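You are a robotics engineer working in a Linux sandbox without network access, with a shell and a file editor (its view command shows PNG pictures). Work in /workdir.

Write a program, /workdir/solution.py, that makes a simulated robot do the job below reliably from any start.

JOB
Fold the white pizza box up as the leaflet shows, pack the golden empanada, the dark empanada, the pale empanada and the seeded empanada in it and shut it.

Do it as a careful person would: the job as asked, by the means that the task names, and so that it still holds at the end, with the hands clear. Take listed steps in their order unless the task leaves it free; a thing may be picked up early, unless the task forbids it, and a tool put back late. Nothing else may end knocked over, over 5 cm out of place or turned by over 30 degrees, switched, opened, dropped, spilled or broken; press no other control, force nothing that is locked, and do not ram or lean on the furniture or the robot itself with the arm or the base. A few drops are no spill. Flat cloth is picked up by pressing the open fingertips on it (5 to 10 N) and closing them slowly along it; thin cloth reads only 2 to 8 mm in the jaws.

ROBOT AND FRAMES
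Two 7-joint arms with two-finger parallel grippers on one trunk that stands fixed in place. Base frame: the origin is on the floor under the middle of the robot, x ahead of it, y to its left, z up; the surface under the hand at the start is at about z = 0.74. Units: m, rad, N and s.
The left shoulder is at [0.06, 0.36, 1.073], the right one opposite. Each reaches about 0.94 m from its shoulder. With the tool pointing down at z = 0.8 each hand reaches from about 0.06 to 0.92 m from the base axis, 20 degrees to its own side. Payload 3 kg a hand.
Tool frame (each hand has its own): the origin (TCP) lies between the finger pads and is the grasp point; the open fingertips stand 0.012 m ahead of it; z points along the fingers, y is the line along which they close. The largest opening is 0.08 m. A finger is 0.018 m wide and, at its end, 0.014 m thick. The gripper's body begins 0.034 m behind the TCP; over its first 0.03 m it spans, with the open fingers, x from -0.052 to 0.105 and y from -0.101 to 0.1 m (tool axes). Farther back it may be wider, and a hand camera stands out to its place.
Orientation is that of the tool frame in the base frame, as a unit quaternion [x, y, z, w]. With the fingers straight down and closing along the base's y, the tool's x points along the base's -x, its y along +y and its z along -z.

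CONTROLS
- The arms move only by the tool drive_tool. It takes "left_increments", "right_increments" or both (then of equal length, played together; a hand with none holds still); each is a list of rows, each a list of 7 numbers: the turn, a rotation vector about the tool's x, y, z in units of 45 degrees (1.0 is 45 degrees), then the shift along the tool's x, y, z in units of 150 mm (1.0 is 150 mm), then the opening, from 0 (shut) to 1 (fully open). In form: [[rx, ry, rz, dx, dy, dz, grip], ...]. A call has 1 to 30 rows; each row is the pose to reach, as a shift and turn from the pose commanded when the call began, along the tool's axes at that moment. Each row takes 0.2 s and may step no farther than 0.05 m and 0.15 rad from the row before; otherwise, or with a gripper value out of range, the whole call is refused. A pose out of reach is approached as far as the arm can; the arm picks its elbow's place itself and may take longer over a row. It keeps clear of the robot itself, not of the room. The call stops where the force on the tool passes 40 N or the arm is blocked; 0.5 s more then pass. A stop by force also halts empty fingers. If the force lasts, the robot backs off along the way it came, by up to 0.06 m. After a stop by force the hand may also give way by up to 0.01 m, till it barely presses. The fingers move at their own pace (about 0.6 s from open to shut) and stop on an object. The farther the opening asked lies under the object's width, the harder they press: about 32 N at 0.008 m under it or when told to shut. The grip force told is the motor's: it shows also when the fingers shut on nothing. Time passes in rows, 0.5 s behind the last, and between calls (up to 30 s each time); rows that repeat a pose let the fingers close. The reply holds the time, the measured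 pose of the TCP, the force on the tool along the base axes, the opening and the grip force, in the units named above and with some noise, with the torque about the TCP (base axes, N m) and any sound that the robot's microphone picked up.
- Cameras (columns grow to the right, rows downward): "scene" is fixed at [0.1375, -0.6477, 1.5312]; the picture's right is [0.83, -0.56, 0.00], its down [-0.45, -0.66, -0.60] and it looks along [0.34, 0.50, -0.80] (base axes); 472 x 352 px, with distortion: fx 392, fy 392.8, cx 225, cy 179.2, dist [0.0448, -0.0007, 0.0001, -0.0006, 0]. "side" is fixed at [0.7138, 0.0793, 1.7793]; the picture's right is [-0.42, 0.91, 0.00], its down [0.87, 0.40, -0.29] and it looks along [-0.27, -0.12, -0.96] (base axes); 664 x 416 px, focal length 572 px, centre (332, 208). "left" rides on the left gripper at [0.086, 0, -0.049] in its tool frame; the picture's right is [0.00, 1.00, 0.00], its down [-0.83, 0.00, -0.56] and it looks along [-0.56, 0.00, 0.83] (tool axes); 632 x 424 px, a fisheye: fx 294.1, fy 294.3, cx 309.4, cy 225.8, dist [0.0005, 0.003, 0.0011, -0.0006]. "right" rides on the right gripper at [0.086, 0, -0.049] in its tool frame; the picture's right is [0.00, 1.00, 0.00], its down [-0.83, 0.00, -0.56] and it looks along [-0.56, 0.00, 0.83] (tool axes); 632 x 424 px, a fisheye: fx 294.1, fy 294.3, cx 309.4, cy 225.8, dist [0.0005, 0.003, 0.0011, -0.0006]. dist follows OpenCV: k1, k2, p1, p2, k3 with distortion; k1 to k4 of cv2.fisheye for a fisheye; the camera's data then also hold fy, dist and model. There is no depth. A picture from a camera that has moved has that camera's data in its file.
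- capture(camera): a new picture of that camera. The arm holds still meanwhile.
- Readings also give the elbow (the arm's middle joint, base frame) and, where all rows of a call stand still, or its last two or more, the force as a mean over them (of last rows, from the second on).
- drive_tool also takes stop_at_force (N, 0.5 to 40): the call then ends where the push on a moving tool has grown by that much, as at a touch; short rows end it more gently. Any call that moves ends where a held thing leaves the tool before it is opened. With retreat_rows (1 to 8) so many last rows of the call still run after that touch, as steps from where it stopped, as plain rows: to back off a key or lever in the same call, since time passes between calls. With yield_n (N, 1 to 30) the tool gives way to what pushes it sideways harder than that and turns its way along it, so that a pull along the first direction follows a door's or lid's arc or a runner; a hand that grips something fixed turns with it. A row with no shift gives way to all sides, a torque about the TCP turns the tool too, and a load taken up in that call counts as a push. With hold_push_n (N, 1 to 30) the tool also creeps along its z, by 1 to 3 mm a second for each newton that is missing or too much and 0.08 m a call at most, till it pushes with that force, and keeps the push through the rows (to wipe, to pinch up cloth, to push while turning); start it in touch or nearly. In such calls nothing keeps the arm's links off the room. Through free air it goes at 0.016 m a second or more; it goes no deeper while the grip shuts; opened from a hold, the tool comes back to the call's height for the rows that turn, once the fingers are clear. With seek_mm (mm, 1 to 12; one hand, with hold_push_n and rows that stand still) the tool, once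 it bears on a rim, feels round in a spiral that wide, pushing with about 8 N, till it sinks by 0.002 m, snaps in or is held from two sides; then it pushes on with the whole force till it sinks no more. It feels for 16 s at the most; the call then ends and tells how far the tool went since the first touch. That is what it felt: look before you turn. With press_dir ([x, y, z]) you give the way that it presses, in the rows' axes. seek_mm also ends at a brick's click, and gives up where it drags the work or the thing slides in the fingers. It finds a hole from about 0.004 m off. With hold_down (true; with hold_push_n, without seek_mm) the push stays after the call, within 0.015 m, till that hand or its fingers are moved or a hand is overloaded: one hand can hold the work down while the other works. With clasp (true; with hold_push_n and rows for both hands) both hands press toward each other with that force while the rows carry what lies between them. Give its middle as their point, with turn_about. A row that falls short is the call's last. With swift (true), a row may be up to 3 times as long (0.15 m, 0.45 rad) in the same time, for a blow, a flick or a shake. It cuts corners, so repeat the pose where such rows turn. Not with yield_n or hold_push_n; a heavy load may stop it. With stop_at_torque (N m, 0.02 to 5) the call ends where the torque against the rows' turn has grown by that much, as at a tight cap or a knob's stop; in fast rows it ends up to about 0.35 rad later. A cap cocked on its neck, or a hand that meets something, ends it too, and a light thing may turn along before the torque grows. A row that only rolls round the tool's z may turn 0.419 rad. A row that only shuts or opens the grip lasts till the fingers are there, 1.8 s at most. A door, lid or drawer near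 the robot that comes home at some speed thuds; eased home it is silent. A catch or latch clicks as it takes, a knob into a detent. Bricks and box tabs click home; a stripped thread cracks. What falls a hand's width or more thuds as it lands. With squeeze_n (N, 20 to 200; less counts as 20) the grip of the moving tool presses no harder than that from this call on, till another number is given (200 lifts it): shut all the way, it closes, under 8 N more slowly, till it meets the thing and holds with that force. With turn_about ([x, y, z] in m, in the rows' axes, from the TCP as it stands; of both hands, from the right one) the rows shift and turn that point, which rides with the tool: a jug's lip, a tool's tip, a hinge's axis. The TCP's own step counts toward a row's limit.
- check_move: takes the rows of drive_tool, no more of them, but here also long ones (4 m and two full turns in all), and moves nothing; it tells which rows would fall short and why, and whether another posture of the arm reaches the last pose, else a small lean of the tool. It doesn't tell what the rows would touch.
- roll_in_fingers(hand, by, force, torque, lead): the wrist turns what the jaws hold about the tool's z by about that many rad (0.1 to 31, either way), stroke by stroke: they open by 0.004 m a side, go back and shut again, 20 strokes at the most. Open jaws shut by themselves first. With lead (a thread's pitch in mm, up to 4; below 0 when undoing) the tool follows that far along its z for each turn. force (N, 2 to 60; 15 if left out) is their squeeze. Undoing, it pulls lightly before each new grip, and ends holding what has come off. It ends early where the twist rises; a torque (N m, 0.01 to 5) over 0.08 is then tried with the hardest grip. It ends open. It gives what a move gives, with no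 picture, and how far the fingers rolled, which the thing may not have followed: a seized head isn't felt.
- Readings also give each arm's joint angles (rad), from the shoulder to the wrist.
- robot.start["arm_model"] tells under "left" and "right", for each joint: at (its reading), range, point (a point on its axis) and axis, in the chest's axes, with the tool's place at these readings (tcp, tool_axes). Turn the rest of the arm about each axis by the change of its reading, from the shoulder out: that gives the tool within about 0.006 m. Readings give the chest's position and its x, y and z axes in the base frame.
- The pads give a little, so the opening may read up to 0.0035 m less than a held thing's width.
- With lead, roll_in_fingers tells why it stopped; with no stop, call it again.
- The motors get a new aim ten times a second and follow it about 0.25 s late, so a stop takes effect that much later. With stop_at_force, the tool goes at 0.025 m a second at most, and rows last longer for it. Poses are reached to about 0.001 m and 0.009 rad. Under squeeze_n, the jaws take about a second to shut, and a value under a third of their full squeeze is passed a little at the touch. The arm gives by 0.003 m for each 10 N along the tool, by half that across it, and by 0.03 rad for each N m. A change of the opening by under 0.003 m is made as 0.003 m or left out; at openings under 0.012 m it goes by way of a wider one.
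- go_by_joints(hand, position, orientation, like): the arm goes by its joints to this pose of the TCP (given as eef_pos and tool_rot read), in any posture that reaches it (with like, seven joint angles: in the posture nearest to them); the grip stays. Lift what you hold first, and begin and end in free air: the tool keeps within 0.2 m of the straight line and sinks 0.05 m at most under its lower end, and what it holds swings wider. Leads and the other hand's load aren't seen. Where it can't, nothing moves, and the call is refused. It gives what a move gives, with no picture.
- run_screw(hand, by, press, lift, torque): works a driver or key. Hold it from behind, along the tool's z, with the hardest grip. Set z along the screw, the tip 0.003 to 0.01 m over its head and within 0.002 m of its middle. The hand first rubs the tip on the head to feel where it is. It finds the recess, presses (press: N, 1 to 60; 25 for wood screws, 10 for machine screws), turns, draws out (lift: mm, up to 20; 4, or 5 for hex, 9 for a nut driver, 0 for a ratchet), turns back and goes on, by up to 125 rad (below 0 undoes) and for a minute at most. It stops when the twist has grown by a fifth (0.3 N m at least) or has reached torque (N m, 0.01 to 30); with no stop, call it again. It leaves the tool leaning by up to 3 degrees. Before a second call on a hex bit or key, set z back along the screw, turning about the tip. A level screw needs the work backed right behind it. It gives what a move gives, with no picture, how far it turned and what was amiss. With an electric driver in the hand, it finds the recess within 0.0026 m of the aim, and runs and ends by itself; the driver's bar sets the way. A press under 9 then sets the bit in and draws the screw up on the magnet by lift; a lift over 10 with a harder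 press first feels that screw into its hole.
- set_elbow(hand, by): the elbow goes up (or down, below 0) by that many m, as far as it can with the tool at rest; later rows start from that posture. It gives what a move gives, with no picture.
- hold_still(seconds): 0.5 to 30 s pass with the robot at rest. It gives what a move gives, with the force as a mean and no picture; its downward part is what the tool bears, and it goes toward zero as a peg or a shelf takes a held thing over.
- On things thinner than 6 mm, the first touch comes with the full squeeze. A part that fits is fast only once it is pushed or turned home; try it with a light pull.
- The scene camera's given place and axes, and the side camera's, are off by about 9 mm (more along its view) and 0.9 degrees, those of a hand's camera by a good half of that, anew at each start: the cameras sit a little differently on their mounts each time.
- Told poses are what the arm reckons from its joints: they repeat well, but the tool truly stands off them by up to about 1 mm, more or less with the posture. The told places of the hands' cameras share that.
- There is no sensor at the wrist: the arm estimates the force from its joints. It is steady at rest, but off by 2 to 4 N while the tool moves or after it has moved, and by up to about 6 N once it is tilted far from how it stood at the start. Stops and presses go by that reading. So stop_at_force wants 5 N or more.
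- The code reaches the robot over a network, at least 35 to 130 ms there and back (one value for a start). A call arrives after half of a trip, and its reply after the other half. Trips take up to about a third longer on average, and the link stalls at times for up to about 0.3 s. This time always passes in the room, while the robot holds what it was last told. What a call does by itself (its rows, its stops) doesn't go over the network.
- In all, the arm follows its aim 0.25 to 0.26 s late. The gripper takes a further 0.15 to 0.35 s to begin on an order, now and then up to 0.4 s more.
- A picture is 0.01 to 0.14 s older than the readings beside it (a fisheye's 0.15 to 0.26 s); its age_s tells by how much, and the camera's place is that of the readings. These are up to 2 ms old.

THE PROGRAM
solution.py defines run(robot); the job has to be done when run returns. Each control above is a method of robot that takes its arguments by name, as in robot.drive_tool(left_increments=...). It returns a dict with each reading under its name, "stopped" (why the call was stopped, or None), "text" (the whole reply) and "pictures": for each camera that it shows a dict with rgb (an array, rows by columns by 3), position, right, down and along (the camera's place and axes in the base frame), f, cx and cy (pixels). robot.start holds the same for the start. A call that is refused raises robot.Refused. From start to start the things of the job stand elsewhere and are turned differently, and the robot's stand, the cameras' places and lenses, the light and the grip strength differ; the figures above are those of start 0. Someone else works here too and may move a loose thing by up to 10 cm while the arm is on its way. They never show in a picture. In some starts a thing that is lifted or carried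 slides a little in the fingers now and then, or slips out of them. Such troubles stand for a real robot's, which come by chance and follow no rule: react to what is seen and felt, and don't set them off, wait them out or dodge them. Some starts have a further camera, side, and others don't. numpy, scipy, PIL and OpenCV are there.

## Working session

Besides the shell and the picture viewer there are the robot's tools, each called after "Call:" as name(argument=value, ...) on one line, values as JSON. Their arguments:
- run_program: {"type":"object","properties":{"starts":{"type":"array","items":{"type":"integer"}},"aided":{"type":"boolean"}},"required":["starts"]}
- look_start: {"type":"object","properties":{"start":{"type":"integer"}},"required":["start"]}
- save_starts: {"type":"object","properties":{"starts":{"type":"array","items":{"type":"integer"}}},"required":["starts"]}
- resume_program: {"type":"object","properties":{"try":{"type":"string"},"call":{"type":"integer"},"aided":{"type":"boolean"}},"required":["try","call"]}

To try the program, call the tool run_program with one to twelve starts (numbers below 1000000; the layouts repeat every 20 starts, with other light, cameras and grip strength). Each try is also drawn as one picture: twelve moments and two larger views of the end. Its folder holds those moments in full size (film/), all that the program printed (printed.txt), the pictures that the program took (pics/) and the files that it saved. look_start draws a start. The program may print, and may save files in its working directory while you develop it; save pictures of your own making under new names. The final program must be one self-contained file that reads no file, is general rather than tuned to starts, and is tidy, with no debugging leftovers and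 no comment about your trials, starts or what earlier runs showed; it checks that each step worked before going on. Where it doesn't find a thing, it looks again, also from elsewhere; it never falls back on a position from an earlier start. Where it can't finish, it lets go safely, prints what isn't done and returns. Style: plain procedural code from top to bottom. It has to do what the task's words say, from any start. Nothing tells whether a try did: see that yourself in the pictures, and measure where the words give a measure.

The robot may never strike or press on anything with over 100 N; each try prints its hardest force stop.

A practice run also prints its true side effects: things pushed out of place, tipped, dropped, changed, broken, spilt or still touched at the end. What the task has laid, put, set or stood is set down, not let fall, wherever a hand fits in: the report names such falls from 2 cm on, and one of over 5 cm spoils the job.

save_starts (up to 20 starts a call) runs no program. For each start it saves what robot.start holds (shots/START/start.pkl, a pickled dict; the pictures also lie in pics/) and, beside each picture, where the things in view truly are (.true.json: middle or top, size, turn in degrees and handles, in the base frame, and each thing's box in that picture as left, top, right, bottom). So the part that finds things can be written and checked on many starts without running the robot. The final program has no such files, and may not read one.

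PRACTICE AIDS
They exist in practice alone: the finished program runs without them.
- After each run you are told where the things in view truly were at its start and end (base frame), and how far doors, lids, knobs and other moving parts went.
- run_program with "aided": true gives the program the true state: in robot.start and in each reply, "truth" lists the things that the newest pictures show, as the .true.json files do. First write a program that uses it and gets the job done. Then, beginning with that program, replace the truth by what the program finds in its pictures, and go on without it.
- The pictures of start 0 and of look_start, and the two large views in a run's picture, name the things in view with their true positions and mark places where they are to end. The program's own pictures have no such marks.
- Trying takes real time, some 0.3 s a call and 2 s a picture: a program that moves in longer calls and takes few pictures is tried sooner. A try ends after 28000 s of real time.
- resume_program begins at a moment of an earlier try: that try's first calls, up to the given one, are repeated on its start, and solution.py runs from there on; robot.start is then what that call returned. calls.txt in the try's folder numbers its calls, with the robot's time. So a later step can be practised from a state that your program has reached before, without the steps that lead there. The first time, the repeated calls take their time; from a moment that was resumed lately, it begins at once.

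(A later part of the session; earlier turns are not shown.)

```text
truly, parts that move: white pizza box left front ear turns from 90 (shut) to 0 (open) degrees: -0 at the start, -28 to 145.5 on the way, 89.6 at the end; white pizza box front wall turns from 90 (shut) to 0 (open) degrees: -0 at the start, -0 to 90.7 on the way, 89.5 at the end; white pizza box wall top turns from 90 (shut) to 0 (open) degrees: -0 at the start, -0 to 97.9 on the way, 80.6 at the end; white pizza box inner wall turns from 90 (shut) to 0 (open) degrees: -0 at the start, -0 to 109.1 on the way, 98.5 at the end; white pizza box left side turns from 90 (shut) to 0 (open) degrees: 0 at the start, 0 to 146.8 on the way, 89.6 at the end; white pizza box right front ear turns from 90 (shut) to 0 (open) degrees: -0 at the start, -27.9 to 143.8 on the way, 89.6 at the end; white pizza box left back ear turns from 90 (shut) to 0 (open) degrees: 0 at the start, -27.9 to 146.9 on the way, 89.5 at the end; white pizza box right side turns from 90 (shut) to 0 (open) degrees: 0 at the start, 0 to 146.8 on the way, 90.6 at the end

start 43: the program ran to its end; ended at 1360 s after 729 calls; force stops 0; side effects: baked empanada broken; picture: runs/072_start43/film.png
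truly, at the start (base frame, m): white pizza box middle [0.532, -0.13, 0.741], turned 156.0 degrees; golden empanada middle [0.697, 0.368, 0.767], turned -41.0 degrees; white pizza box inside top [0.532, -0.132, 0.743], turned 156.0 degrees; dark empanada middle [0.65, 0.303, 0.767], turned -34.0 degrees; pale empanada middle [0.793, 0.294, 0.767], turned -32.0 degrees; seeded empanada middle [0.744, 0.231, 0.767], turned -39.0 degrees; white pizza box left side middle [0.648, -0.183, 0.741], turned to 0.0 degrees (shut 90.0, open 0.0); white pizza box left front ear middle [0.697, -0.076, 0.741], turned to -0.0 degrees (shut 90.0, open 0.0); white pizza box front wall middle [0.581, -0.023, 0.741], turned to -0.0 degrees (shut 90.0, open 0.0); leaflet middle [0.846, -0.231, 0.873], turned -89.0 degrees; white pizza box wall top middle [0.593, 0.003, 0.741], turned to -0.0 degrees (shut 90.0, open 0.0); white pizza box left back ear middle [0.6, -0.289, 0.741], turned to 0.0 degrees (shut 90.0, open 0.0); white pizza box inner wall middle [0.604, 0.029, 0.741], turned to -0.0 degrees (shut 90.0, open 0.0); white pizza box back wall middle [0.484, -0.237, 0.741], turned to -0.0 degrees (shut 90.0, open 0.0); white pizza box right side middle [0.417, -0.078, 0.741], turned to 0.0 degrees (shut 90.0, open 0.0); white pizza box right front ear middle [0.465, 0.029, 0.741], turned to -0.0 degrees (shut 90.0, open 0.0)
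truly, at the end (base frame, m): white pizza box middle [0.503, -0.085, 0.741], turned -176.0 degrees; golden empanada middle [0.549, -0.12, 0.756], turned 176.0 degrees; white pizza box inside top [0.503, -0.087, 0.743], turned -176.0 degrees; dark empanada middle [0.459, -0.126, 0.756], turned 6.0 degrees; pale empanada middle [0.546, -0.051, 0.756], turned -178.0 degrees; seeded empanada middle [0.458, -0.058, 0.756], turned -2.0 degrees; white pizza box lid middle [0.504, -0.092, 0.789], turned to 94.3 degrees (shut 90.0, open 0.0); white pizza box wall top middle [0.496, 0.003, 0.793], turned to 81.6 degrees (shut 90.0, open 0.0); white pizza box right lid wing middle [0.407, -0.097, 0.769], turned to 91.3 degrees (shut 90.0, open 0.0); white pizza box right side middle [0.402, -0.093, 0.767], turned to 90.0 degrees (shut 90.0, open 0.0); white pizza box right front ear middle [0.424, -0.003, 0.767], turned to 89.6 degrees (shut 90.0, open 0.0); white pizza box right back ear middle [0.437, -0.179, 0.767], turned to 89.5 degrees (shut 90.0, open 0.0); white pizza box inner wall middle [0.497, -0.001, 0.768], turned to 97.5 degrees (shut 90.0, open 0.0); white pizza box lid flap middle [0.497, -0.005, 0.765], turned to 85.5 degrees (shut 90.0, open 0.0); white pizza box front wall middle [0.496, 0.006, 0.767], turned to 89.5 degrees (shut 90.0, open 0.0); white pizza box back wall middle [0.51, -0.178, 0.767], turned to 87.9 degrees (shut 90.0, open 0.0)
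truly, parts that move: white pizza box left side turns from 90 (shut) to 0 (open) degrees: 0 at the start, 0 to 147.4 on the way, 89.6 at the end; white pizza box left front ear turns from 90 (shut) to 0 (open) degrees: -0 at the start, -30.3 to 145 on the way, 89.6 at the end; white pizza box front wall turns from 90 (shut) to 0 (open) degrees: -0 at the start, -0 to 90.6 on the way, 89.5 at the end; white pizza box wall top turns from 90 (shut) to 0 (open) degrees: -0 at the start, -0.1 to 97.9 on the way, 81.6 at the end; white pizza box left back ear turns from 90 (shut) to 0 (open) degrees: 0 at the start, -30.2 to 148.8 on the way, 89.5 at the end; white pizza box inner wall turns from 90 (shut) to 0 (open) degrees: -0 at the start, -0 to 107.6 on the way, 97.5 at the end; white pizza box back wall turns from 90 (shut) to 0 (open) degrees: -0 at the start, -0.4 to 90.5 on the way, 87.9 at the end; white pizza box right side turns from 90 (shut) to 0 (open) degrees: 0 at the start, 0 to 146.6 on the way, 90 at the end

start 44: the program ran to its end; ended at 1475 s after 815 calls; force stops 0; side effects: none; picture: runs/072_start44/film.png
truly, at the start (base frame, m): white pizza box middle [0.442, 0.016, 0.741], turned -167.0 degrees; golden empanada middle [0.386, 0.367, 0.767], turned 69.0 degrees; white pizza box inside top [0.442, 0.015, 0.743], turned -167.0 degrees; dark empanada middle [0.463, 0.345, 0.767], turned 76.0 degrees; pale empanada middle [0.423, 0.483, 0.767], turned 78.0 degrees; seeded empanada middle [0.499, 0.458, 0.767], turned 71.0 degrees; white pizza box front wall middle [0.416, 0.131, 0.741], turned to -0.0 degrees (shut 90.0, open 0.0); white pizza box left side middle [0.566, 0.044, 0.741], turned to 0.0 degrees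 (shut 90.0, open 0.0); white pizza box left front ear middle [0.54, 0.159, 0.741], turned to -0.0 degrees (shut 90.0, open 0.0); white pizza box wall top middle [0.41, 0.159, 0.741], turned to -0.0 degrees (shut 90.0, open 0.0); white pizza box inner wall middle [0.404, 0.186, 0.741], turned to -0.0 degrees (shut 90.0, open 0.0); white pizza box back wall middle [0.468, -0.098, 0.741], turned to -0.0 degrees (shut 90.0, open 0.0); white pizza box right side middle [0.318, -0.012, 0.741], turned to 0.0 degrees (shut 90.0, open 0.0); white pizza box right front ear middle [0.292, 0.103, 0.741], turned to -0.0 degrees (shut 90.0, open 0.0); white pizza box left back ear middle [0.592, -0.07, 0.741], turned to 0.0 degrees (shut 90.0, open 0.0); serving board middle [0.445, 0.411, 0.747], turned -17.0 degrees
truly, at the end (base frame, m): white pizza box middle [0.506, -0.083, 0.741], turned -176.0 degrees; golden empanada middle [0.553, -0.117, 0.756], turned -178.0 degrees; white pizza box inside top [0.506, -0.085, 0.743], turned -176.0 degrees; dark empanada middle [0.449, 0.084, 0.753], turned 7.0 degrees; pale empanada middle [0.463, -0.123, 0.756], turned 4.0 degrees; seeded empanada middle [0.548, -0.05, 0.756], turned 180.0 degrees; white pizza box lid flap middle [0.524, -0.353, 0.886], turned to 77.0 degrees (shut 90.0, open 0.0); serving board middle [0.445, 0.411, 0.747], turned -17.0 degrees; white pizza box right lid wing middle [0.423, -0.287, 0.837], turned to 90.5 degrees (shut 90.0, open 0.0); white pizza box lid middle [0.52, -0.288, 0.818], turned to -0.4 degrees (shut 90.0, open 0.0); white pizza box left lid wing middle [0.616, -0.274, 0.837], turned to 90.3 degrees (shut 90.0, open 0.0); white pizza box wall top middle [0.5, 0.005, 0.793], turned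 to 81.7 degrees (shut 90.0, open 0.0)
truly, parts that move: white pizza box front wall turns from 90 (shut) to 0 (open) degrees: -0 at the start, -0 to 90.8 on the way, 89.5 at the end; white pizza box left side turns from 90 (shut) to 0 (open) degrees: 0 at the start, 0 to 148.5 on the way, 89 at the end; white pizza box left front ear turns from 90 (shut) to 0 (open) degrees: -0 at the start, -35.3 to 141 on the way, 89.6 at the end; white pizza box wall top turns from 90 (shut) to 0 (open) degrees: -0 at the start, -0 to 97.5 on the way, 81.7 at the end; white pizza box inner wall turns from 90 (shut) to 0 (open) degrees: -0 at the start, -0 to 106.8 on the way, 97.5 at the end; white pizza box back wall turns from 90 (shut) to 0 (open) degrees: -0 at the start, -0.7 to 34.4 on the way, 34.2 at the end; white pizza box right side turns from 90 (shut) to 0 (open) degrees: 0 at the start, 0 to 147.3 on the way, 89.3 at the end; white pizza box right front ear turns from 90 (shut) to 0 (open) degrees: -0 at the start, -30 to 142.6 on the way, 89.6 at the end
Given up, as the empanadas do not get into the box. Not done: packing, shutting the lid.

start 45: the program ran to its end; ended at 1327 s after 697 calls; force stops 0; side effects: none; picture: runs/072_start45/film.png
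truly, at the start (base frame, m): white pizza box middle [0.459, -0.329, 0.741], turned 15.0 degrees; golden empanada middle [0.533, 0.225, 0.767], turned 49.0 degrees; white pizza box inside top [0.458, -0.327, 0.743], turned 15.0 degrees; dark empanada middle [0.598, 0.179, 0.767], turned 56.0 degrees; pale empanada middle [0.607, 0.322, 0.767], turned 58.0 degrees; seeded empanada middle [0.67, 0.273, 0.767], turned 51.0 degrees; leaflet middle [0.838, -0.195, 0.873], turned -89.0 degrees; serving board middle [0.603, 0.247, 0.747], turned -37.0 degrees; white pizza box right back ear middle [0.55, -0.183, 0.741], turned to 0.0 degrees (shut 90.0, open 0.0); white pizza box right side middle [0.581, -0.295, 0.741], turned to 0.0 degrees (shut 90.0, open 0.0); white pizza box right lid wing middle [0.51, -0.074, 0.741], turned to 0.0 degrees (shut 90.0, open 0.0); white pizza box back wall middle [0.428, -0.216, 0.741], turned to -0.0 degrees (shut 90.0, open 0.0); white pizza box right front ear middle [0.612, -0.409, 0.741], turned to -0.0 degrees (shut 90.0, open 0.0); white pizza box lid middle [0.398, -0.108, 0.741], turned to 0.0 degrees (shut 90.0, open 0.0); white pizza box front wall middle [0.49, -0.442, 0.741], turned to -0.0 degrees (shut 90.0, open 0.0)
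truly, at the end (base frame, m): white pizza box middle [0.502, -0.082, 0.741], turned -176.0 degrees; golden empanada middle [0.546, -0.116, 0.756], turned -179.0 degrees; white pizza box inside top [0.502, -0.083, 0.743], turned -176.0 degrees; dark empanada middle [0.459, -0.122, 0.756], turned 4.0 degrees; pale empanada middle [0.543, -0.048, 0.756], turned -174.0 degrees; seeded empanada middle [0.456, -0.054, 0.756], turned 3.0 degrees; white pizza box lid middle [0.502, -0.089, 0.789], turned to 94.5 degrees (shut 90.0, open 0.0); white pizza box wall top middle [0.496, 0.007, 0.793], turned to 81.5 degrees (shut 90.0, open 0.0); white pizza box right lid wing middle [0.406, -0.093, 0.769], turned to 90.9 degrees (shut 90.0, open 0.0); white pizza box right side middle [0.401, -0.089, 0.767], turned to 90.1 degrees (shut 90.0, open 0.0); white pizza box right front ear middle [0.424, 0.001, 0.767], turned to 89.6 degrees (shut 90.0, open 0.0); white pizza box right back ear middle [0.435, -0.175, 0.767], turned to 89.5 degrees (shut 90.0, open 0.0); white pizza box inner wall middle [0.496, 0.003, 0.768], turned to 97.6 degrees (shut 90.0, open 0.0); white pizza box lid flap middle [0.496, -0.002, 0.765], turned to 85.3 degrees (shut 90.0, open 0.0); white pizza box front wall middle [0.496, 0.01, 0.767], turned to 89.5 degrees (shut 90.0, open 0.0); white pizza box back wall middle [0.508, -0.174, 0.767], turned to 87.7 degrees (shut 90.0, open 0.0)
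truly, parts that move: white pizza box right back ear turns from 90 (shut) to 0 (open) degrees: 0 at the start, -28.2 to 150.3 on the way, 89.5 at the end; white pizza box right side turns from 90 (shut) to 0 (open) degrees: 0 at the start, 0 to 146.9 on the way, 90.1 at the end; white pizza box right lid wing turns from 90 (shut) to 0 (open) degrees: 0 at the start, 0 to 153.6 on the way, 90.9 at the end; white pizza box back wall turns from 90 (shut) to 0 (open) degrees: -0 at the start, -0.3 to 90.5 on the way, 87.7 at the end; white pizza box right front ear turns from 90 (shut) to 0 (open) degrees: -0 at the start, -28.3 to 144 on the way, 89.6 at the end; white pizza box lid turns from 90 (shut) to 0 (open) degrees: 0 at the start, -1.8 to 94.5 on the way, 94.5 at the end; white pizza box front wall turns from 90 (shut) to 0 (open) degrees: -0 at the start, -0 to 90.7 on the way, 89.5 at the end; white pizza box left back ear turns from 90 (shut) to 0 (open) degrees: 0 at the start, -39.7 to 147.6 on the way, 89.5 at the end

start 47: the program ran to its end; ended at 1219 s after 651 calls; force stops 0; side effects: none; picture: runs/072_start47/film.png
truly, at the start (base frame, m): white pizza box middle [0.409, -0.141, 0.741], turned -172.0 degrees; golden empanada middle [0.391, 0.314, 0.767], turned -25.0 degrees; white pizza box inside top [0.409, -0.143, 0.743], turned -172.0 degrees; dark empanada middle [0.364, 0.239, 0.767], turned -18.0 degrees; pale empanada middle [0.504, 0.27, 0.767], turned -16.0 degrees; seeded empanada middle [0.474, 0.196, 0.767], turned -23.0 degrees; white pizza box left front ear middle [0.518, -0.007, 0.741], turned to -0.0 degrees (shut 90.0, open 0.0); white pizza box left side middle [0.534, -0.123, 0.741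], turned to 0.0 degrees (shut 90.0, open 0.0); white pizza box front wall middle [0.392, -0.025, 0.741], turned to -0.0 degrees (shut 90.0, open 0.0); white pizza box wall top middle [0.388, 0.004, 0.741], turned to -0.0 degrees (shut 90.0, open 0.0); white pizza box inner wall middle [0.384, 0.032, 0.741], turned to 0.0 degrees (shut 90.0, open 0.0); serving board middle [0.431, 0.252, 0.747], turned -111.0 degrees; white pizza box left back ear middle [0.551, -0.238, 0.741], turned to 0.0 degrees (shut 90.0, open 0.0); white pizza box back wall middle [0.425, -0.257, 0.741], turned to -0.0 degrees (shut 90.0, open 0.0); white pizza box right front ear middle [0.266, -0.043, 0.741], turned to -0.0 degrees (shut 90.0, open 0.0); white pizza box right side middle [0.283, -0.159, 0.741], turned to 0.0 degrees (shut 90.0, open 0.0)
truly, at the end (base frame, m): white pizza box middle [0.503, -0.084, 0.741], turned -176.0 degrees; golden empanada middle [0.55, -0.119, 0.756], turned -177.0 degrees; white pizza box inside top [0.503, -0.086, 0.743], turned -176.0 degrees; dark empanada middle [0.46, -0.126, 0.756], turned 6.0 degrees; pale empanada middle [0.547, -0.051, 0.756], turned -176.0 degrees; seeded empanada middle [0.456, -0.057, 0.756], turned 1.0 degrees; serving board middle [0.431, 0.252, 0.747], turned -111.0 degrees; white pizza box lid middle [0.503, -0.091, 0.79], turned to 93.8 degrees (shut 90.0, open 0.0); white pizza box wall top middle [0.497, 0.004, 0.793], turned to 82.5 degrees (shut 90.0, open 0.0); white pizza box right lid wing middle [0.407, -0.095, 0.77], turned to 91.3 degrees (shut 90.0, open 0.0); white pizza box right side middle [0.401, -0.091, 0.767], turned to 89.9 degrees (shut 90.0, open 0.0); white pizza box right back ear middle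 [0.436, -0.177, 0.767], turned to 89.5 degrees (shut 90.0, open 0.0); white pizza box inner wall middle [0.497, 0.001, 0.768], turned to 96.6 degrees (shut 90.0, open 0.0); white pizza box lid flap middle [0.497, -0.004, 0.767], turned to 86.0 degrees (shut 90.0, open 0.0); white pizza box back wall middle [0.509, -0.176, 0.767], turned to 87.6 degrees (shut 90.0, open 0.0); white pizza box front wall middle [0.496, 0.008, 0.767], turned to 89.5 degrees (shut 90.0, open 0.0)
truly, parts that move: white pizza box left front ear turns from 90 (shut) to 0 (open) degrees: -0 at the start, -31.3 to 141.9 on the way, 89.6 at the end; white pizza box left side turns from 90 (shut) to 0 (open) degrees: 0 at the start, 0 to 147.6 on the way, 89.6 at the end; white pizza box front wall turns from 90 (shut) to 0 (open) degrees: -0 at the start, -0 to 90.6 on the way, 89.5 at the end; white pizza box wall top turns from 90 (shut) to 0 (open) degrees: -0 at the start, -0 to 98 on the way, 82.5 at the end; white pizza box inner wall turns from 90 (shut) to 0 (open) degrees: 0 at the start, 0 to 108.6 on the way, 96.6 at the end; white pizza box left back ear turns from 90 (shut) to 0 (open) degrees: 0 at the start, -31.2 to 146.1 on the way, 89.4 at the end; white pizza box back wall turns from 90 (shut) to 0 (open) degrees: -0 at the start, -0.6 to 90.5 on the way, 87.6 at the end; white pizza box right front ear turns from 90 (shut) to 0 (open) degrees: -0 at the start, -27.9 to 144.3 on the way, 89.6 at the end

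start 48: the program ran to its end; ended at 1165 s after 620 calls; force stops 0; side effects: none; picture: runs/072_start48/film.png
truly, at the start (base frame, m): white pizza box middle [0.622, 0.034, 0.741], turned 173.0 degrees; golden empanada middle [0.635, 0.464, 0.767], turned -92.0 degrees; white pizza box inside top [0.622, 0.033, 0.743], turned 173.0 degrees; dark empanada middle [0.555, 0.46, 0.767], turned -85.0 degrees; pale empanada middle [0.638, 0.343, 0.767], turned -83.0 degrees; seeded empanada middle [0.558, 0.342, 0.767], turned -90.0 degrees; serving board middle [0.594, 0.403, 0.747], turned -178.0 degrees; white pizza box back wall middle [0.608, -0.082, 0.741], turned to -0.0 degrees (shut 90.0, open 0.0); white pizza box right back ear middle [0.482, -0.066, 0.741], turned to 0.0 degrees (shut 90.0, open 0.0); white pizza box right side middle [0.496, 0.049, 0.741], turned to 0.0 degrees (shut 90.0, open 0.0); white pizza box left back ear middle [0.735, -0.097, 0.741], turned to 0.0 degrees (shut 90.0, open 0.0); white pizza box left side middle [0.749, 0.019, 0.741], turned to 0.0 degrees (shut 90.0, open 0.0); white pizza box lid middle [0.595, -0.193, 0.741], turned to 0.0 degrees (shut 90.0, open 0.0); white pizza box front wall middle [0.636, 0.151, 0.741], turned to -0.0 degrees (shut 90.0, open 0.0); white pizza box right lid wing middle [0.479, -0.183, 0.741], turned to 0.0 degrees (shut 90.0, open 0.0); white pizza box wall top middle [0.64, 0.18, 0.741], turned to -0.0 degrees (shut 90.0, open 0.0)
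truly, at the end (base frame, m): white pizza box middle [0.502, -0.082, 0.741], turned -176.0 degrees; golden empanada middle [0.551, -0.117, 0.756], turned 178.0 degrees; white pizza box inside top [0.502, -0.084, 0.743], turned -176.0 degrees; dark empanada middle [0.459, -0.122, 0.756], turned 3.0 degrees; pale empanada middle [0.547, -0.048, 0.756], turned -175.0 degrees; seeded empanada middle [0.456, -0.053, 0.756], turned -1.0 degrees; white pizza box lid middle [0.503, -0.09, 0.79], turned to 94.1 degrees (shut 90.0, open 0.0); white pizza box wall top middle [0.496, 0.006, 0.793], turned to 80.8 degrees (shut 90.0, open 0.0); white pizza box right lid wing middle [0.406, -0.093, 0.77], turned to 90.2 degrees (shut 90.0, open 0.0); white pizza box right side middle [0.401, -0.089, 0.767], turned to 90.8 degrees (shut 90.0, open 0.0); serving board middle [0.594, 0.403, 0.747], turned -178.0 degrees; white pizza box right front ear middle [0.425, 0.001, 0.767], turned to 89.6 degrees (shut 90.0, open 0.0); white pizza box right back ear middle [0.436, -0.175, 0.767], turned to 89.5 degrees (shut 90.0, open 0.0); white pizza box inner wall middle [0.497, 0.002, 0.769], turned to 98.3 degrees (shut 90.0, open 0.0); white pizza box lid flap middle [0.497, -0.002, 0.766], turned to 85.7 degrees (shut 90.0, open 0.0); white pizza box front wall middle [0.496, 0.009, 0.767], turned to 89.5 degrees (shut 90.0, open 0.0)
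truly, parts that move: white pizza box back wall turns from 90 (shut) to 0 (open) degrees: -0 at the start, -0.8 to 90.5 on the way, 87.6 at the end; white pizza box right back ear turns from 90 (shut) to 0 (open) degrees: 0 at the start, -27.9 to 147.3 on the way, 89.5 at the end; white pizza box right side turns from 90 (shut) to 0 (open) degrees: 0 at the start, 0 to 146.6 on the way, 90.8 at the end; white pizza box left back ear turns from 90 (shut) to 0 (open) degrees: 0 at the start, -28.2 to 148.6 on the way, 89.4 at the end; white pizza box left side turns from 90 (shut) to 0 (open) degrees: 0 at the start, 0 to 146.9 on the way, 89.6 at the end; white pizza box lid turns from 90 (shut) to 0 (open) degrees: 0 at the start, -1.5 to 94.1 on the way, 94.1 at the end; white pizza box front wall turns from 90 (shut) to 0 (open) degrees: -0 at the start, -0 to 91 on the way, 89.5 at the end; white pizza box right lid wing turns from 90 (shut) to 0 (open) degrees: 0 at the start, -0.1 to 152.1 on the way, 90.2 at the end

start 59: the program ran to its end; ended at 1204 s after 667 calls; force stops 0; side effects: none; picture: runs/072_start59/film.png
truly, at the start (base frame, m): white pizza box middle [0.445, -0.238, 0.741], turned 179.0 degrees; golden empanada middle [0.462, 0.131, 0.767], turned 3.0 degrees; white pizza box inside top [0.445, -0.239, 0.743], turned 179.0 degrees; dark empanada middle [0.473, 0.052, 0.767], turned 10.0 degrees; pale empanada middle [0.583, 0.145, 0.767], turned 12.0 degrees; seeded empanada middle [0.591, 0.065, 0.767], turned 5.0 degrees; white pizza box left side middle [0.572, -0.24, 0.741], turned to 0.0 degrees (shut 90.0, open 0.0); serving board middle [0.527, 0.095, 0.747], turned -83.0 degrees; white pizza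 box front wall middle [0.447, -0.12, 0.741], turned to -0.0 degrees (shut 90.0, open 0.0); white pizza box left front ear middle [0.574, -0.122, 0.741], turned to -0.0 degrees (shut 90.0, open 0.0); white pizza box wall top middle [0.448, -0.092, 0.741], turned to -0.0 degrees (shut 90.0, open 0.0); white pizza box back wall middle [0.443, -0.355, 0.741], turned to -0.0 degrees (shut 90.0, open 0.0); white pizza box left back ear middle [0.57, -0.357, 0.741], turned to 0.0 degrees (shut 90.0, open 0.0); white pizza box inner wall middle [0.448, -0.063, 0.741], turned to -0.0 degrees (shut 90.0, open 0.0); white pizza box right side middle [0.318, -0.236, 0.741], turned to 0.0 degrees (shut 90.0, open 0.0); white pizza box right front ear middle [0.32, -0.118, 0.741], turned to -0.0 degrees (shut 90.0, open 0.0)
truly, at the end (base frame, m): white pizza box middle [0.491, -0.126, 0.741], turned -176.0 degrees; golden empanada middle [0.539, -0.16, 0.756], turned 179.0 degrees; white pizza box inside top [0.491, -0.127, 0.743], turned -176.0 degrees; dark empanada middle [0.448, -0.166, 0.756], turned 5.0 degrees; pale empanada middle [0.537, -0.092, 0.756], turned -172.0 degrees; seeded empanada middle [0.445, -0.098, 0.756], turned 2.0 degrees; white pizza box lid middle [0.492, -0.132, 0.789], turned to 94.1 degrees (shut 90.0, open 0.0); white pizza box wall top middle [0.485, -0.037, 0.793], turned to 81.4 degrees (shut 90.0, open 0.0); white pizza box right lid wing middle [0.395, -0.137, 0.769], turned to 90.9 degrees (shut 90.0, open 0.0); white pizza box right side middle [0.391, -0.133, 0.767], turned to 90.9 degrees (shut 90.0, open 0.0); white pizza box right back ear middle [0.425, -0.219, 0.767], turned to 89.5 degrees (shut 90.0, open 0.0); white pizza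 box inner wall middle [0.485, -0.041, 0.768], turned to 97.7 degrees (shut 90.0, open 0.0); white pizza box lid flap middle [0.485, -0.045, 0.765], turned to 85.7 degrees (shut 90.0, open 0.0); white pizza box front wall middle [0.485, -0.034, 0.767], turned to 89.5 degrees (shut 90.0, open 0.0); white pizza box back wall middle [0.498, -0.218, 0.767], turned to 88.0 degrees (shut 90.0, open 0.0); white pizza box left lid wing middle [0.588, -0.123, 0.769], turned to 90.0 degrees (shut 90.0, open 0.0)
truly, parts that move: white pizza box left side turns from 90 (shut) to 0 (open) degrees: 0 at the start, 0 to 148.6 on the way, 89.6 at the end; white pizza box front wall turns from 90 (shut) to 0 (open) degrees: -0 at the start, -0 to 90.6 on the way, 89.5 at the end; white pizza box left front ear turns from 90 (shut) to 0 (open) degrees: -0 at the start, -35.5 to 142.3 on the way, 89.6 at the end; white pizza box wall top turns from 90 (shut) to 0 (open) degrees: -0 at the start, -0 to 97.9 on the way, 81.4 at the end; white pizza box back wall turns from 90 (shut) to 0 (open) degrees: -0 at the start, -0.6 to 90.5 on the way, 88 at the end; white pizza box left back ear turns from 90 (shut) to 0 (open) degrees: 0 at the start, -35.4 to 146.5 on the way, 89.5 at the end; white pizza box inner wall turns from 90 (shut) to 0 (open) degrees: -0 at the start, -0 to 109.9 on the way, 97.7 at the end; white pizza box right side turns from 90 (shut) to 0 (open) degrees: 0 at the start, 0 to 146.7 on the way, 90.9 at the end
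```

```bash
cd /workdir; sed -n '/pick/,$p' runs/072_start32/log.txt | grep -v " look " | cut -c1-170 | head -50; echo ======; sed -n '/pick/,$p' runs/072_start44/log.txt | grep -v " look " | cut -c1-170 | head -44
```

```text
[536] pick [  0.459   0.188 328.   ]
[550] put [-0.045  0.037  0.   ] -180.0
      emp gold0.73[-43  39   0]
      emp dark0.78 pale0.76 seed0.72
[562] pick [  0.411   0.122 324.   ]
[576] put [  0.045   0.037 180.   ] -180.0
      emp dark0.90[  43   38 -184] gold0.74[-38  38 -16]
      emp pale0.76 seed0.71
[588] pick [  0.552   0.107 332.   ] [[  0.5     0.048 328.   ]]
[602] put [-0.045 -0.031  0.   ] -180.0
      emp dark0.89[  43   38 -184] pale0.76[-45 -27   4] seed0.73[-38  38 -16]
      emp seed0.71
[614] pick [  0.5     0.048 328.   ] []
[628] put [  0.045  -0.031 180.   ] -180.0
   !629 stopped in row 6 (left hand): the held thing left the tool ['put', 'fly', 'reach']
the empanada has slipped out
      emp dark0.89[  43   38 -184] pale0.78[-45 -27   4] gold0.73[-43  39   0]
      emp seed0.89
[641] pick [  0.452   0.    332.   ] []
   !647 stopped in row 13 (left hand): the force on the tool changed by as much as was asked; the commanded pose now lies on the row's line, as far along as t ['pick', 'p
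a move of the left hand has stopped in row 13 (left hand): the force on the tool changed by as much as was asked; the commanded pose now lies on the row's line, as far al
      emp dark0.89[  43   38 -184] pale0.78[-45 -27   4] gold0.74[-43  39   0]
      emp seed0.88
[654] pick [  0.452   0.    332.   ] []
   !660 stopped in row 13 (left hand): the force on the tool changed by as much as was asked; the commanded pose now lies on the row's line, as far along as t ['pick', 'p
a move of the left hand has stopped in row 13 (left hand): the force on the tool changed by as much as was asked; the commanded pose now lies on the row's line, as far al
      emp dark0.88[  41   38 -184] pale0.77[-45 -27   4] gold0.73[-38  38 -16]
      emp seed0.87
[667] pick [  0.452   0.002 332.   ] []
   !673 stopped in row 14 (left hand): the force on the tool changed by as much as was asked; the commanded pose now lies on the row's line, as far along as t ['pick', 'p
a move of the left hand has stopped in row 14 (left hand): the force on the tool changed by as much as was asked; the commanded pose now lies on the row's line, as far al
      emp dark0.89[  43   38 -184] pale0.78[-44 -29   0] gold0.72[-43  39   0]
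      emp seed0.90
[680] pick [  0.452   0.002 332.   ] []
   !686 stopped in row 13 (left hand): the force on the tool changed by as much as was asked; the commanded pose now lies on the row's line, as far along as t ['pick', 'p
a move of the left hand has stopped in row 13 (left hand): the force on the tool changed by as much as was asked; the commanded pose now lies on the row's line, as far al
      emp dark0.89[  43   40 -184] pale0.78[-45 -27   4] gold0.72[-46  40   4]
      emp seed0.88
[693] pick [  0.452   0.    332.   ] []
   !699 stopped in row 12 (left hand): the force on the tool changed by as much as was asked; the commanded pose now lies on the row's line, as far along as t ['pick', 'p
a move of the left hand has stopped in row 12 (left hand): the force on the tool changed by as much as was asked; the commanded pose now lies on the row's line, as far al
      emp dark0.90[  43   38 -184] pale0.78[-45 -27   4] gold0.72[-43  39   0]
      emp seed0.88
[706] pick [  0.452   0.002 332.   ] []
   !712 stopped in row 13 (left hand): the force on the tool changed by as much as was asked; the commanded pose now lies on the row's line, as far along as t ['pick', 'p
a move of the left hand has stopped in row 13 (left hand): the force on the tool changed by as much as was asked; the commanded pose now lies on the row's line, as far al
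      emp dark0.91[  43   38 -184] pale0.78[-45 -27   4] gold0.73[-46  40   4]
      emp seed0.89
[719] pick [  0.452   0.002 332.   ] []
   !725 stopped in row 13 (left hand): the force on the tool changed by as much as was asked; the commanded pose now lies on the row's line, as far along as t ['pick', 'p
======
[480] pick [ 0.382  0.363 84.   ]
[494] put [-0.045  0.037  0.   ] 0.0
      emp gold0.72[-40  38 -12]
      emp dark0.79 pale0.77 seed0.75
[506] pick [ 0.463  0.346 76.   ]
   !520 stopped in row 2 (left hand): the held thing left the tool ['pack', 'g', 'pick', 'rise']
[521] put [  0.045   0.037 180.   ] 0.0
the empanada has slipped out
      emp seed0.72[-40  38 -12]
      emp dark0.78 pale0.77 seed0.75
[533] pick [ 0.463  0.346 76.   ]
[547] put [  0.045   0.037 180.   ] 0.0
   !548 stopped in row 14 (left hand): the held thing left the tool ['put', 'fly', 'reach']
the empanada has slipped out
      emp gold0.73[-40  38 -12]
      emp pale0.77 seed0.75
[560] pick [ 0.421  0.481 84.   ] [[ 0.496  0.456 80.   ]]
[574] put [  0.045   0.037 180.   ] 0.0
      emp pale0.82[  45   37 -180] gold0.73[-40  38 -12]
      emp seed0.75
[586] pick [ 0.496  0.456 80.   ] []
[600] put [-0.045 -0.031  0.   ] 0.0
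   !607 left hand OOR: row 2 (row 2: joint 1 at its end (1 is at the shoulder); short by 0.004 m and 0.035 rad) ['view_from', 'fly', 'reach']
   !609 left hand OOR: row 1 (row 1: joint 1 at its end (1 is at the shoulder); short by 0.013 m and 0.105 rad) ['view_from', 'fly', 'reach']
   !611 left hand OOR: row 1 (row 1: joint 1 at its end (1 is at the shoulder); short by 0.013 m and 0.105 rad) ['view_from', 'fly', 'reach']
      emp pale0.78[  47   37 -176] seed0.75[-45 -28   4] seed0.71[-48  39   8]
      emp 
      emp dark0.91
[620] pick [0.449 0.089 8.   ] []
   !628 stopped in row 15 (left hand): the force on the tool changed by as much as was asked; the commanded pose now lies on the row's line, as far along as t ['g', 'pick
a move of the left hand has stopped in row 15 (left hand): the force on the tool changed by as much as was asked; the commanded pose now lies on the row's line, as far al
      emp pale0.81[  45   37 -180] seed0.75[-45 -28   4] gold0.72[-39  39 -16]
      emp 
      emp dark0.90
[638] pick [0.449 0.088 8.   ] []
   !646 stopped in row 15 (left hand): the force on the tool changed by as much as was asked; the commanded pose now lies on the row's line, as far along as t ['g', 'pick
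a move of the left hand has stopped in row 15 (left hand): the force on the tool changed by as much as was asked; the commanded pose now lies on the row's line, as far al
      emp pale0.80[  45   37 -180] seed0.76[-43 -29   0] gold0.72[-48  39   8]
      emp 
      emp dark0.90
[656] pick [0.449 0.088 8.   ] []
   !664 stopped in row 15 (left hand): the force on the tool changed by as much as was asked; the commanded pose now lies on the row's line, as far along as t ['g', 'pick
a move of the left hand has stopped in row 15 (left hand): the force on the tool changed by as much as was asked; the commanded pose now lies on the row's line, as far al
      emp pale0.80[  45   37 -180] seed0.77[-43 -29   0] gold0.73[-40  38 -12]
```

```bash
cd /workdir; tail -22 runs/072_start37/log.txt | cut -c1-220; echo =====; grep -v " look " runs/072_start43/log.txt | cut -c1-190
```

```text
a move of the right hand has stopped in row 23 (left hand): the force on the tool passed its limit at 40 N (the readings are from after the stop); the commanded pose is now the measured one
   !217 stopped in row 4 (right hand): the held thing left the tool ['work', 'attempt', 'let_go', 'rise']
  232 look [  0.571  -0.216 168.754] exp 45 24 13 sh0.96 nW87 fW74 nF85 fF84 nB86 fB79 err -0.5 1.0 0.0  PICS 4
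[232] slide [  0.49  -0.27 180.  ]
  246 look [  0.489  -0.27  179.98 ] exp -1 0 0 sh0.95 nW87 fW74 nF85 fF84 nB87 fB79 err -0.1 0.8 0.2 
[246] fold_front
   !291 heard: click, click ['attempt', 'g', 'fold_front']
  312 look [  0.49   -0.269 179.859] exp 1 0 0 sh0.72 nW90 fW62 F90 T63 I126 nF90 fF111 nB86 fB66 err -0.5 0.6 0.1 fW=89 T=82 I=97 fF=90 fB=80
[312] slide [  0.54  -0.07 154.  ]
  326 look [  0.539  -0.071 153.684] exp -1 -1 0 sh0.78 nW91 fW62 F90 T81 I98 nF90 fF90 nB87 fB66 err -0.7 -0.3 0.2 fW=89 fB=80
[326] fold_up near wing 157.522
  354 look [  0.54   -0.071 153.83 ] exp 1 0 -0 sh0.77 nW91 fW58 F90 T81 I98 nG92 nF90 fF90 nB86 fB66 err -0.1 -0.2 0.1 fW=89 fB=80
[354] fold_up far wing 157.522
  383 look [  0.541  -0.073 153.698] exp 2 -1 0 sh0.78 nW91 fW57 F90 T81 I98 nG92 fG92 nF90 fF90 nB86 fB66 err -0.1 -0.0 0.1 fW=89 fB=80
[383] slide [  0.5   -0.08 184.  ]
  397 look [  0.5    -0.081 183.832] exp -0 -1 0 sh0.73 nW91 fW57 F90 T81 I98 nG92 fG93 nF90 fF90 nB87 fB66 err -0.4 0.0 0.2 fW=89 fB=80
[397] fold_up flap 125.664
  427 look [  0.502  -0.084 183.735] exp 2 -3 0 sh0.75 nW91 fW57 F90 T81 I98 Fl75 nG92 fG92 nF90 fF90 nB86 fB66 err 0.0 0.1 0.2 fW=89 fB=80
[427] lift_lid
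   !476 right hand OOR: row 12 (row 12: the arm would meet the other arm; short by 0.01 m and 0.035 rad) ['view_from', 'fly', 'reach']
   !487 right hand OOR: row 1 (row 1: joint 3, 7 at its end (1 is at the shoulder); short by 0.012 m and 0.035 rad) ['view_from', 'fly', 'reach']
   !489 right hand OOR: row 1 (row 1: joint 3, 7 at its end (1 is at the shoulder); short by 0.029 m and 0.07 rad) ['view_from', 'fly', 'reach']
=====
survey [  0.532  -0.13  155.675] leaflet [ 0.748 -0.23   0.   ] board [ 0.714  0.296 54.   ] edge 0.322
   true [  0.532  -0.13  155.685]
[42] fold_up near wall 155.752
[71] slide [  0.49  -0.2  152.  ]
[85] fold_up far wall 155.752
[113] slide [  0.52  -0.23 182.  ]
[127] fold_ear near front ear 146.903
   !139 stopped in row 3 (left hand): the held thing left the tool ['action', 'g', 'fold_ear']
[153] fold_ear near back ear 150.442
[177] fold_ear far front ear 146.903
[200] fold_ear far back ear 150.442
[223] fold_front
   !267 heard: click, click ['attempt', 'g', 'fold_front']
[287] slide [  0.55  -0.07 156.  ]
[301] fold_up near wing 157.522
[331] fold_up far wing 157.522
[363] slide [  0.5   -0.08 184.  ]
[377] fold_up flap 125.664
[408] lift_lid
[433] raise_back
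      emp 
      emp dark0.77 pale0.77 gold0.72 seed0.71
[466] pick [  0.692   0.372 336.   ]
[480] put [-0.045  0.037  0.   ] -180.0
      emp gold0.74[-45  40   0]
      emp dark0.78 pale0.78 seed0.71
[492] pick [  0.647   0.303 328.   ]
   !506 stopped in row 2 (left hand): the held thing left the tool ['pack', 'g', 'pick', 'rise']
[507] put [  0.045   0.037 180.   ] -180.0
the empanada has slipped out
      emp gold0.75[-45  40   0]
      emp dark0.78 pale0.77 seed0.71
[519] pick [  0.638   0.303 328.   ]
[533] put [  0.045   0.037 180.   ] -180.0
      emp dark0.88[  44   38 -180] gold0.74[-38  38 -16]
      emp pale0.78 seed0.72
[545] pick [  0.794   0.292 320.   ] [[  0.746   0.229 312.   ]]
   !559 stopped in row 2 (left hand): the held thing left the tool ['pack', 'g', 'pick', 'rise']
[560] put [-0.045 -0.031  0.   ] -180.0
the empanada has slipped out
      emp dark0.88[  46   38 -180] gold0.74[-39  38 -16]
      emp pale0.78 seed0.71
[572] pick [  0.788   0.292 324.   ] [[  0.746   0.229 312.   ]]
   !585 stopped in row 2 (left hand): the held thing left the tool ['pack', 'g', 'pick', 'rise']
[586] put [-0.045 -0.031  0.   ] -180.0
the empanada has slipped out
      emp dark0.88[  44   38 -180] gold0.75[-38  38 -16]
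      emp pale0.76 seed0.71
[598] pick [  0.791   0.288 320.   ] [[  0.742   0.232 328.   ]]
the empanada had to be pushed clear first
      emp dark0.88[  46   38 -180] gold0.74[-44  40   0]
      emp pale0.78 seed0.72
[613] pick [  0.805   0.286 320.   ] [[  0.746   0.229 312.   ]]
[627] put [-0.045 -0.031  0.   ] -180.0
      emp dark0.88[  44   38 -180] pale0.81[-44 -30  -4] gold0.74[-46  40   4]
      emp seed0.72
[639] pick [  0.746   0.229 312.   ] []
   !651 stopped in row 1 (left hand): the held thing left the tool ['pick', 'close_softly', 'narrow', 'grip']
[659] put [  0.045  -0.031 180.   ] -180.0
      emp dark0.88[  44   38 -180] seed0.83[ 41 -29 172] pale0.80[-47 -29   4] gold0.73[-46  40   4]
      emp 
[673] shut_lid
the box has moved
[692] shut_lid
   !720 right hand OOR: row 1 ['work', 'work', 'attempt', 'let_go', 'park']
```

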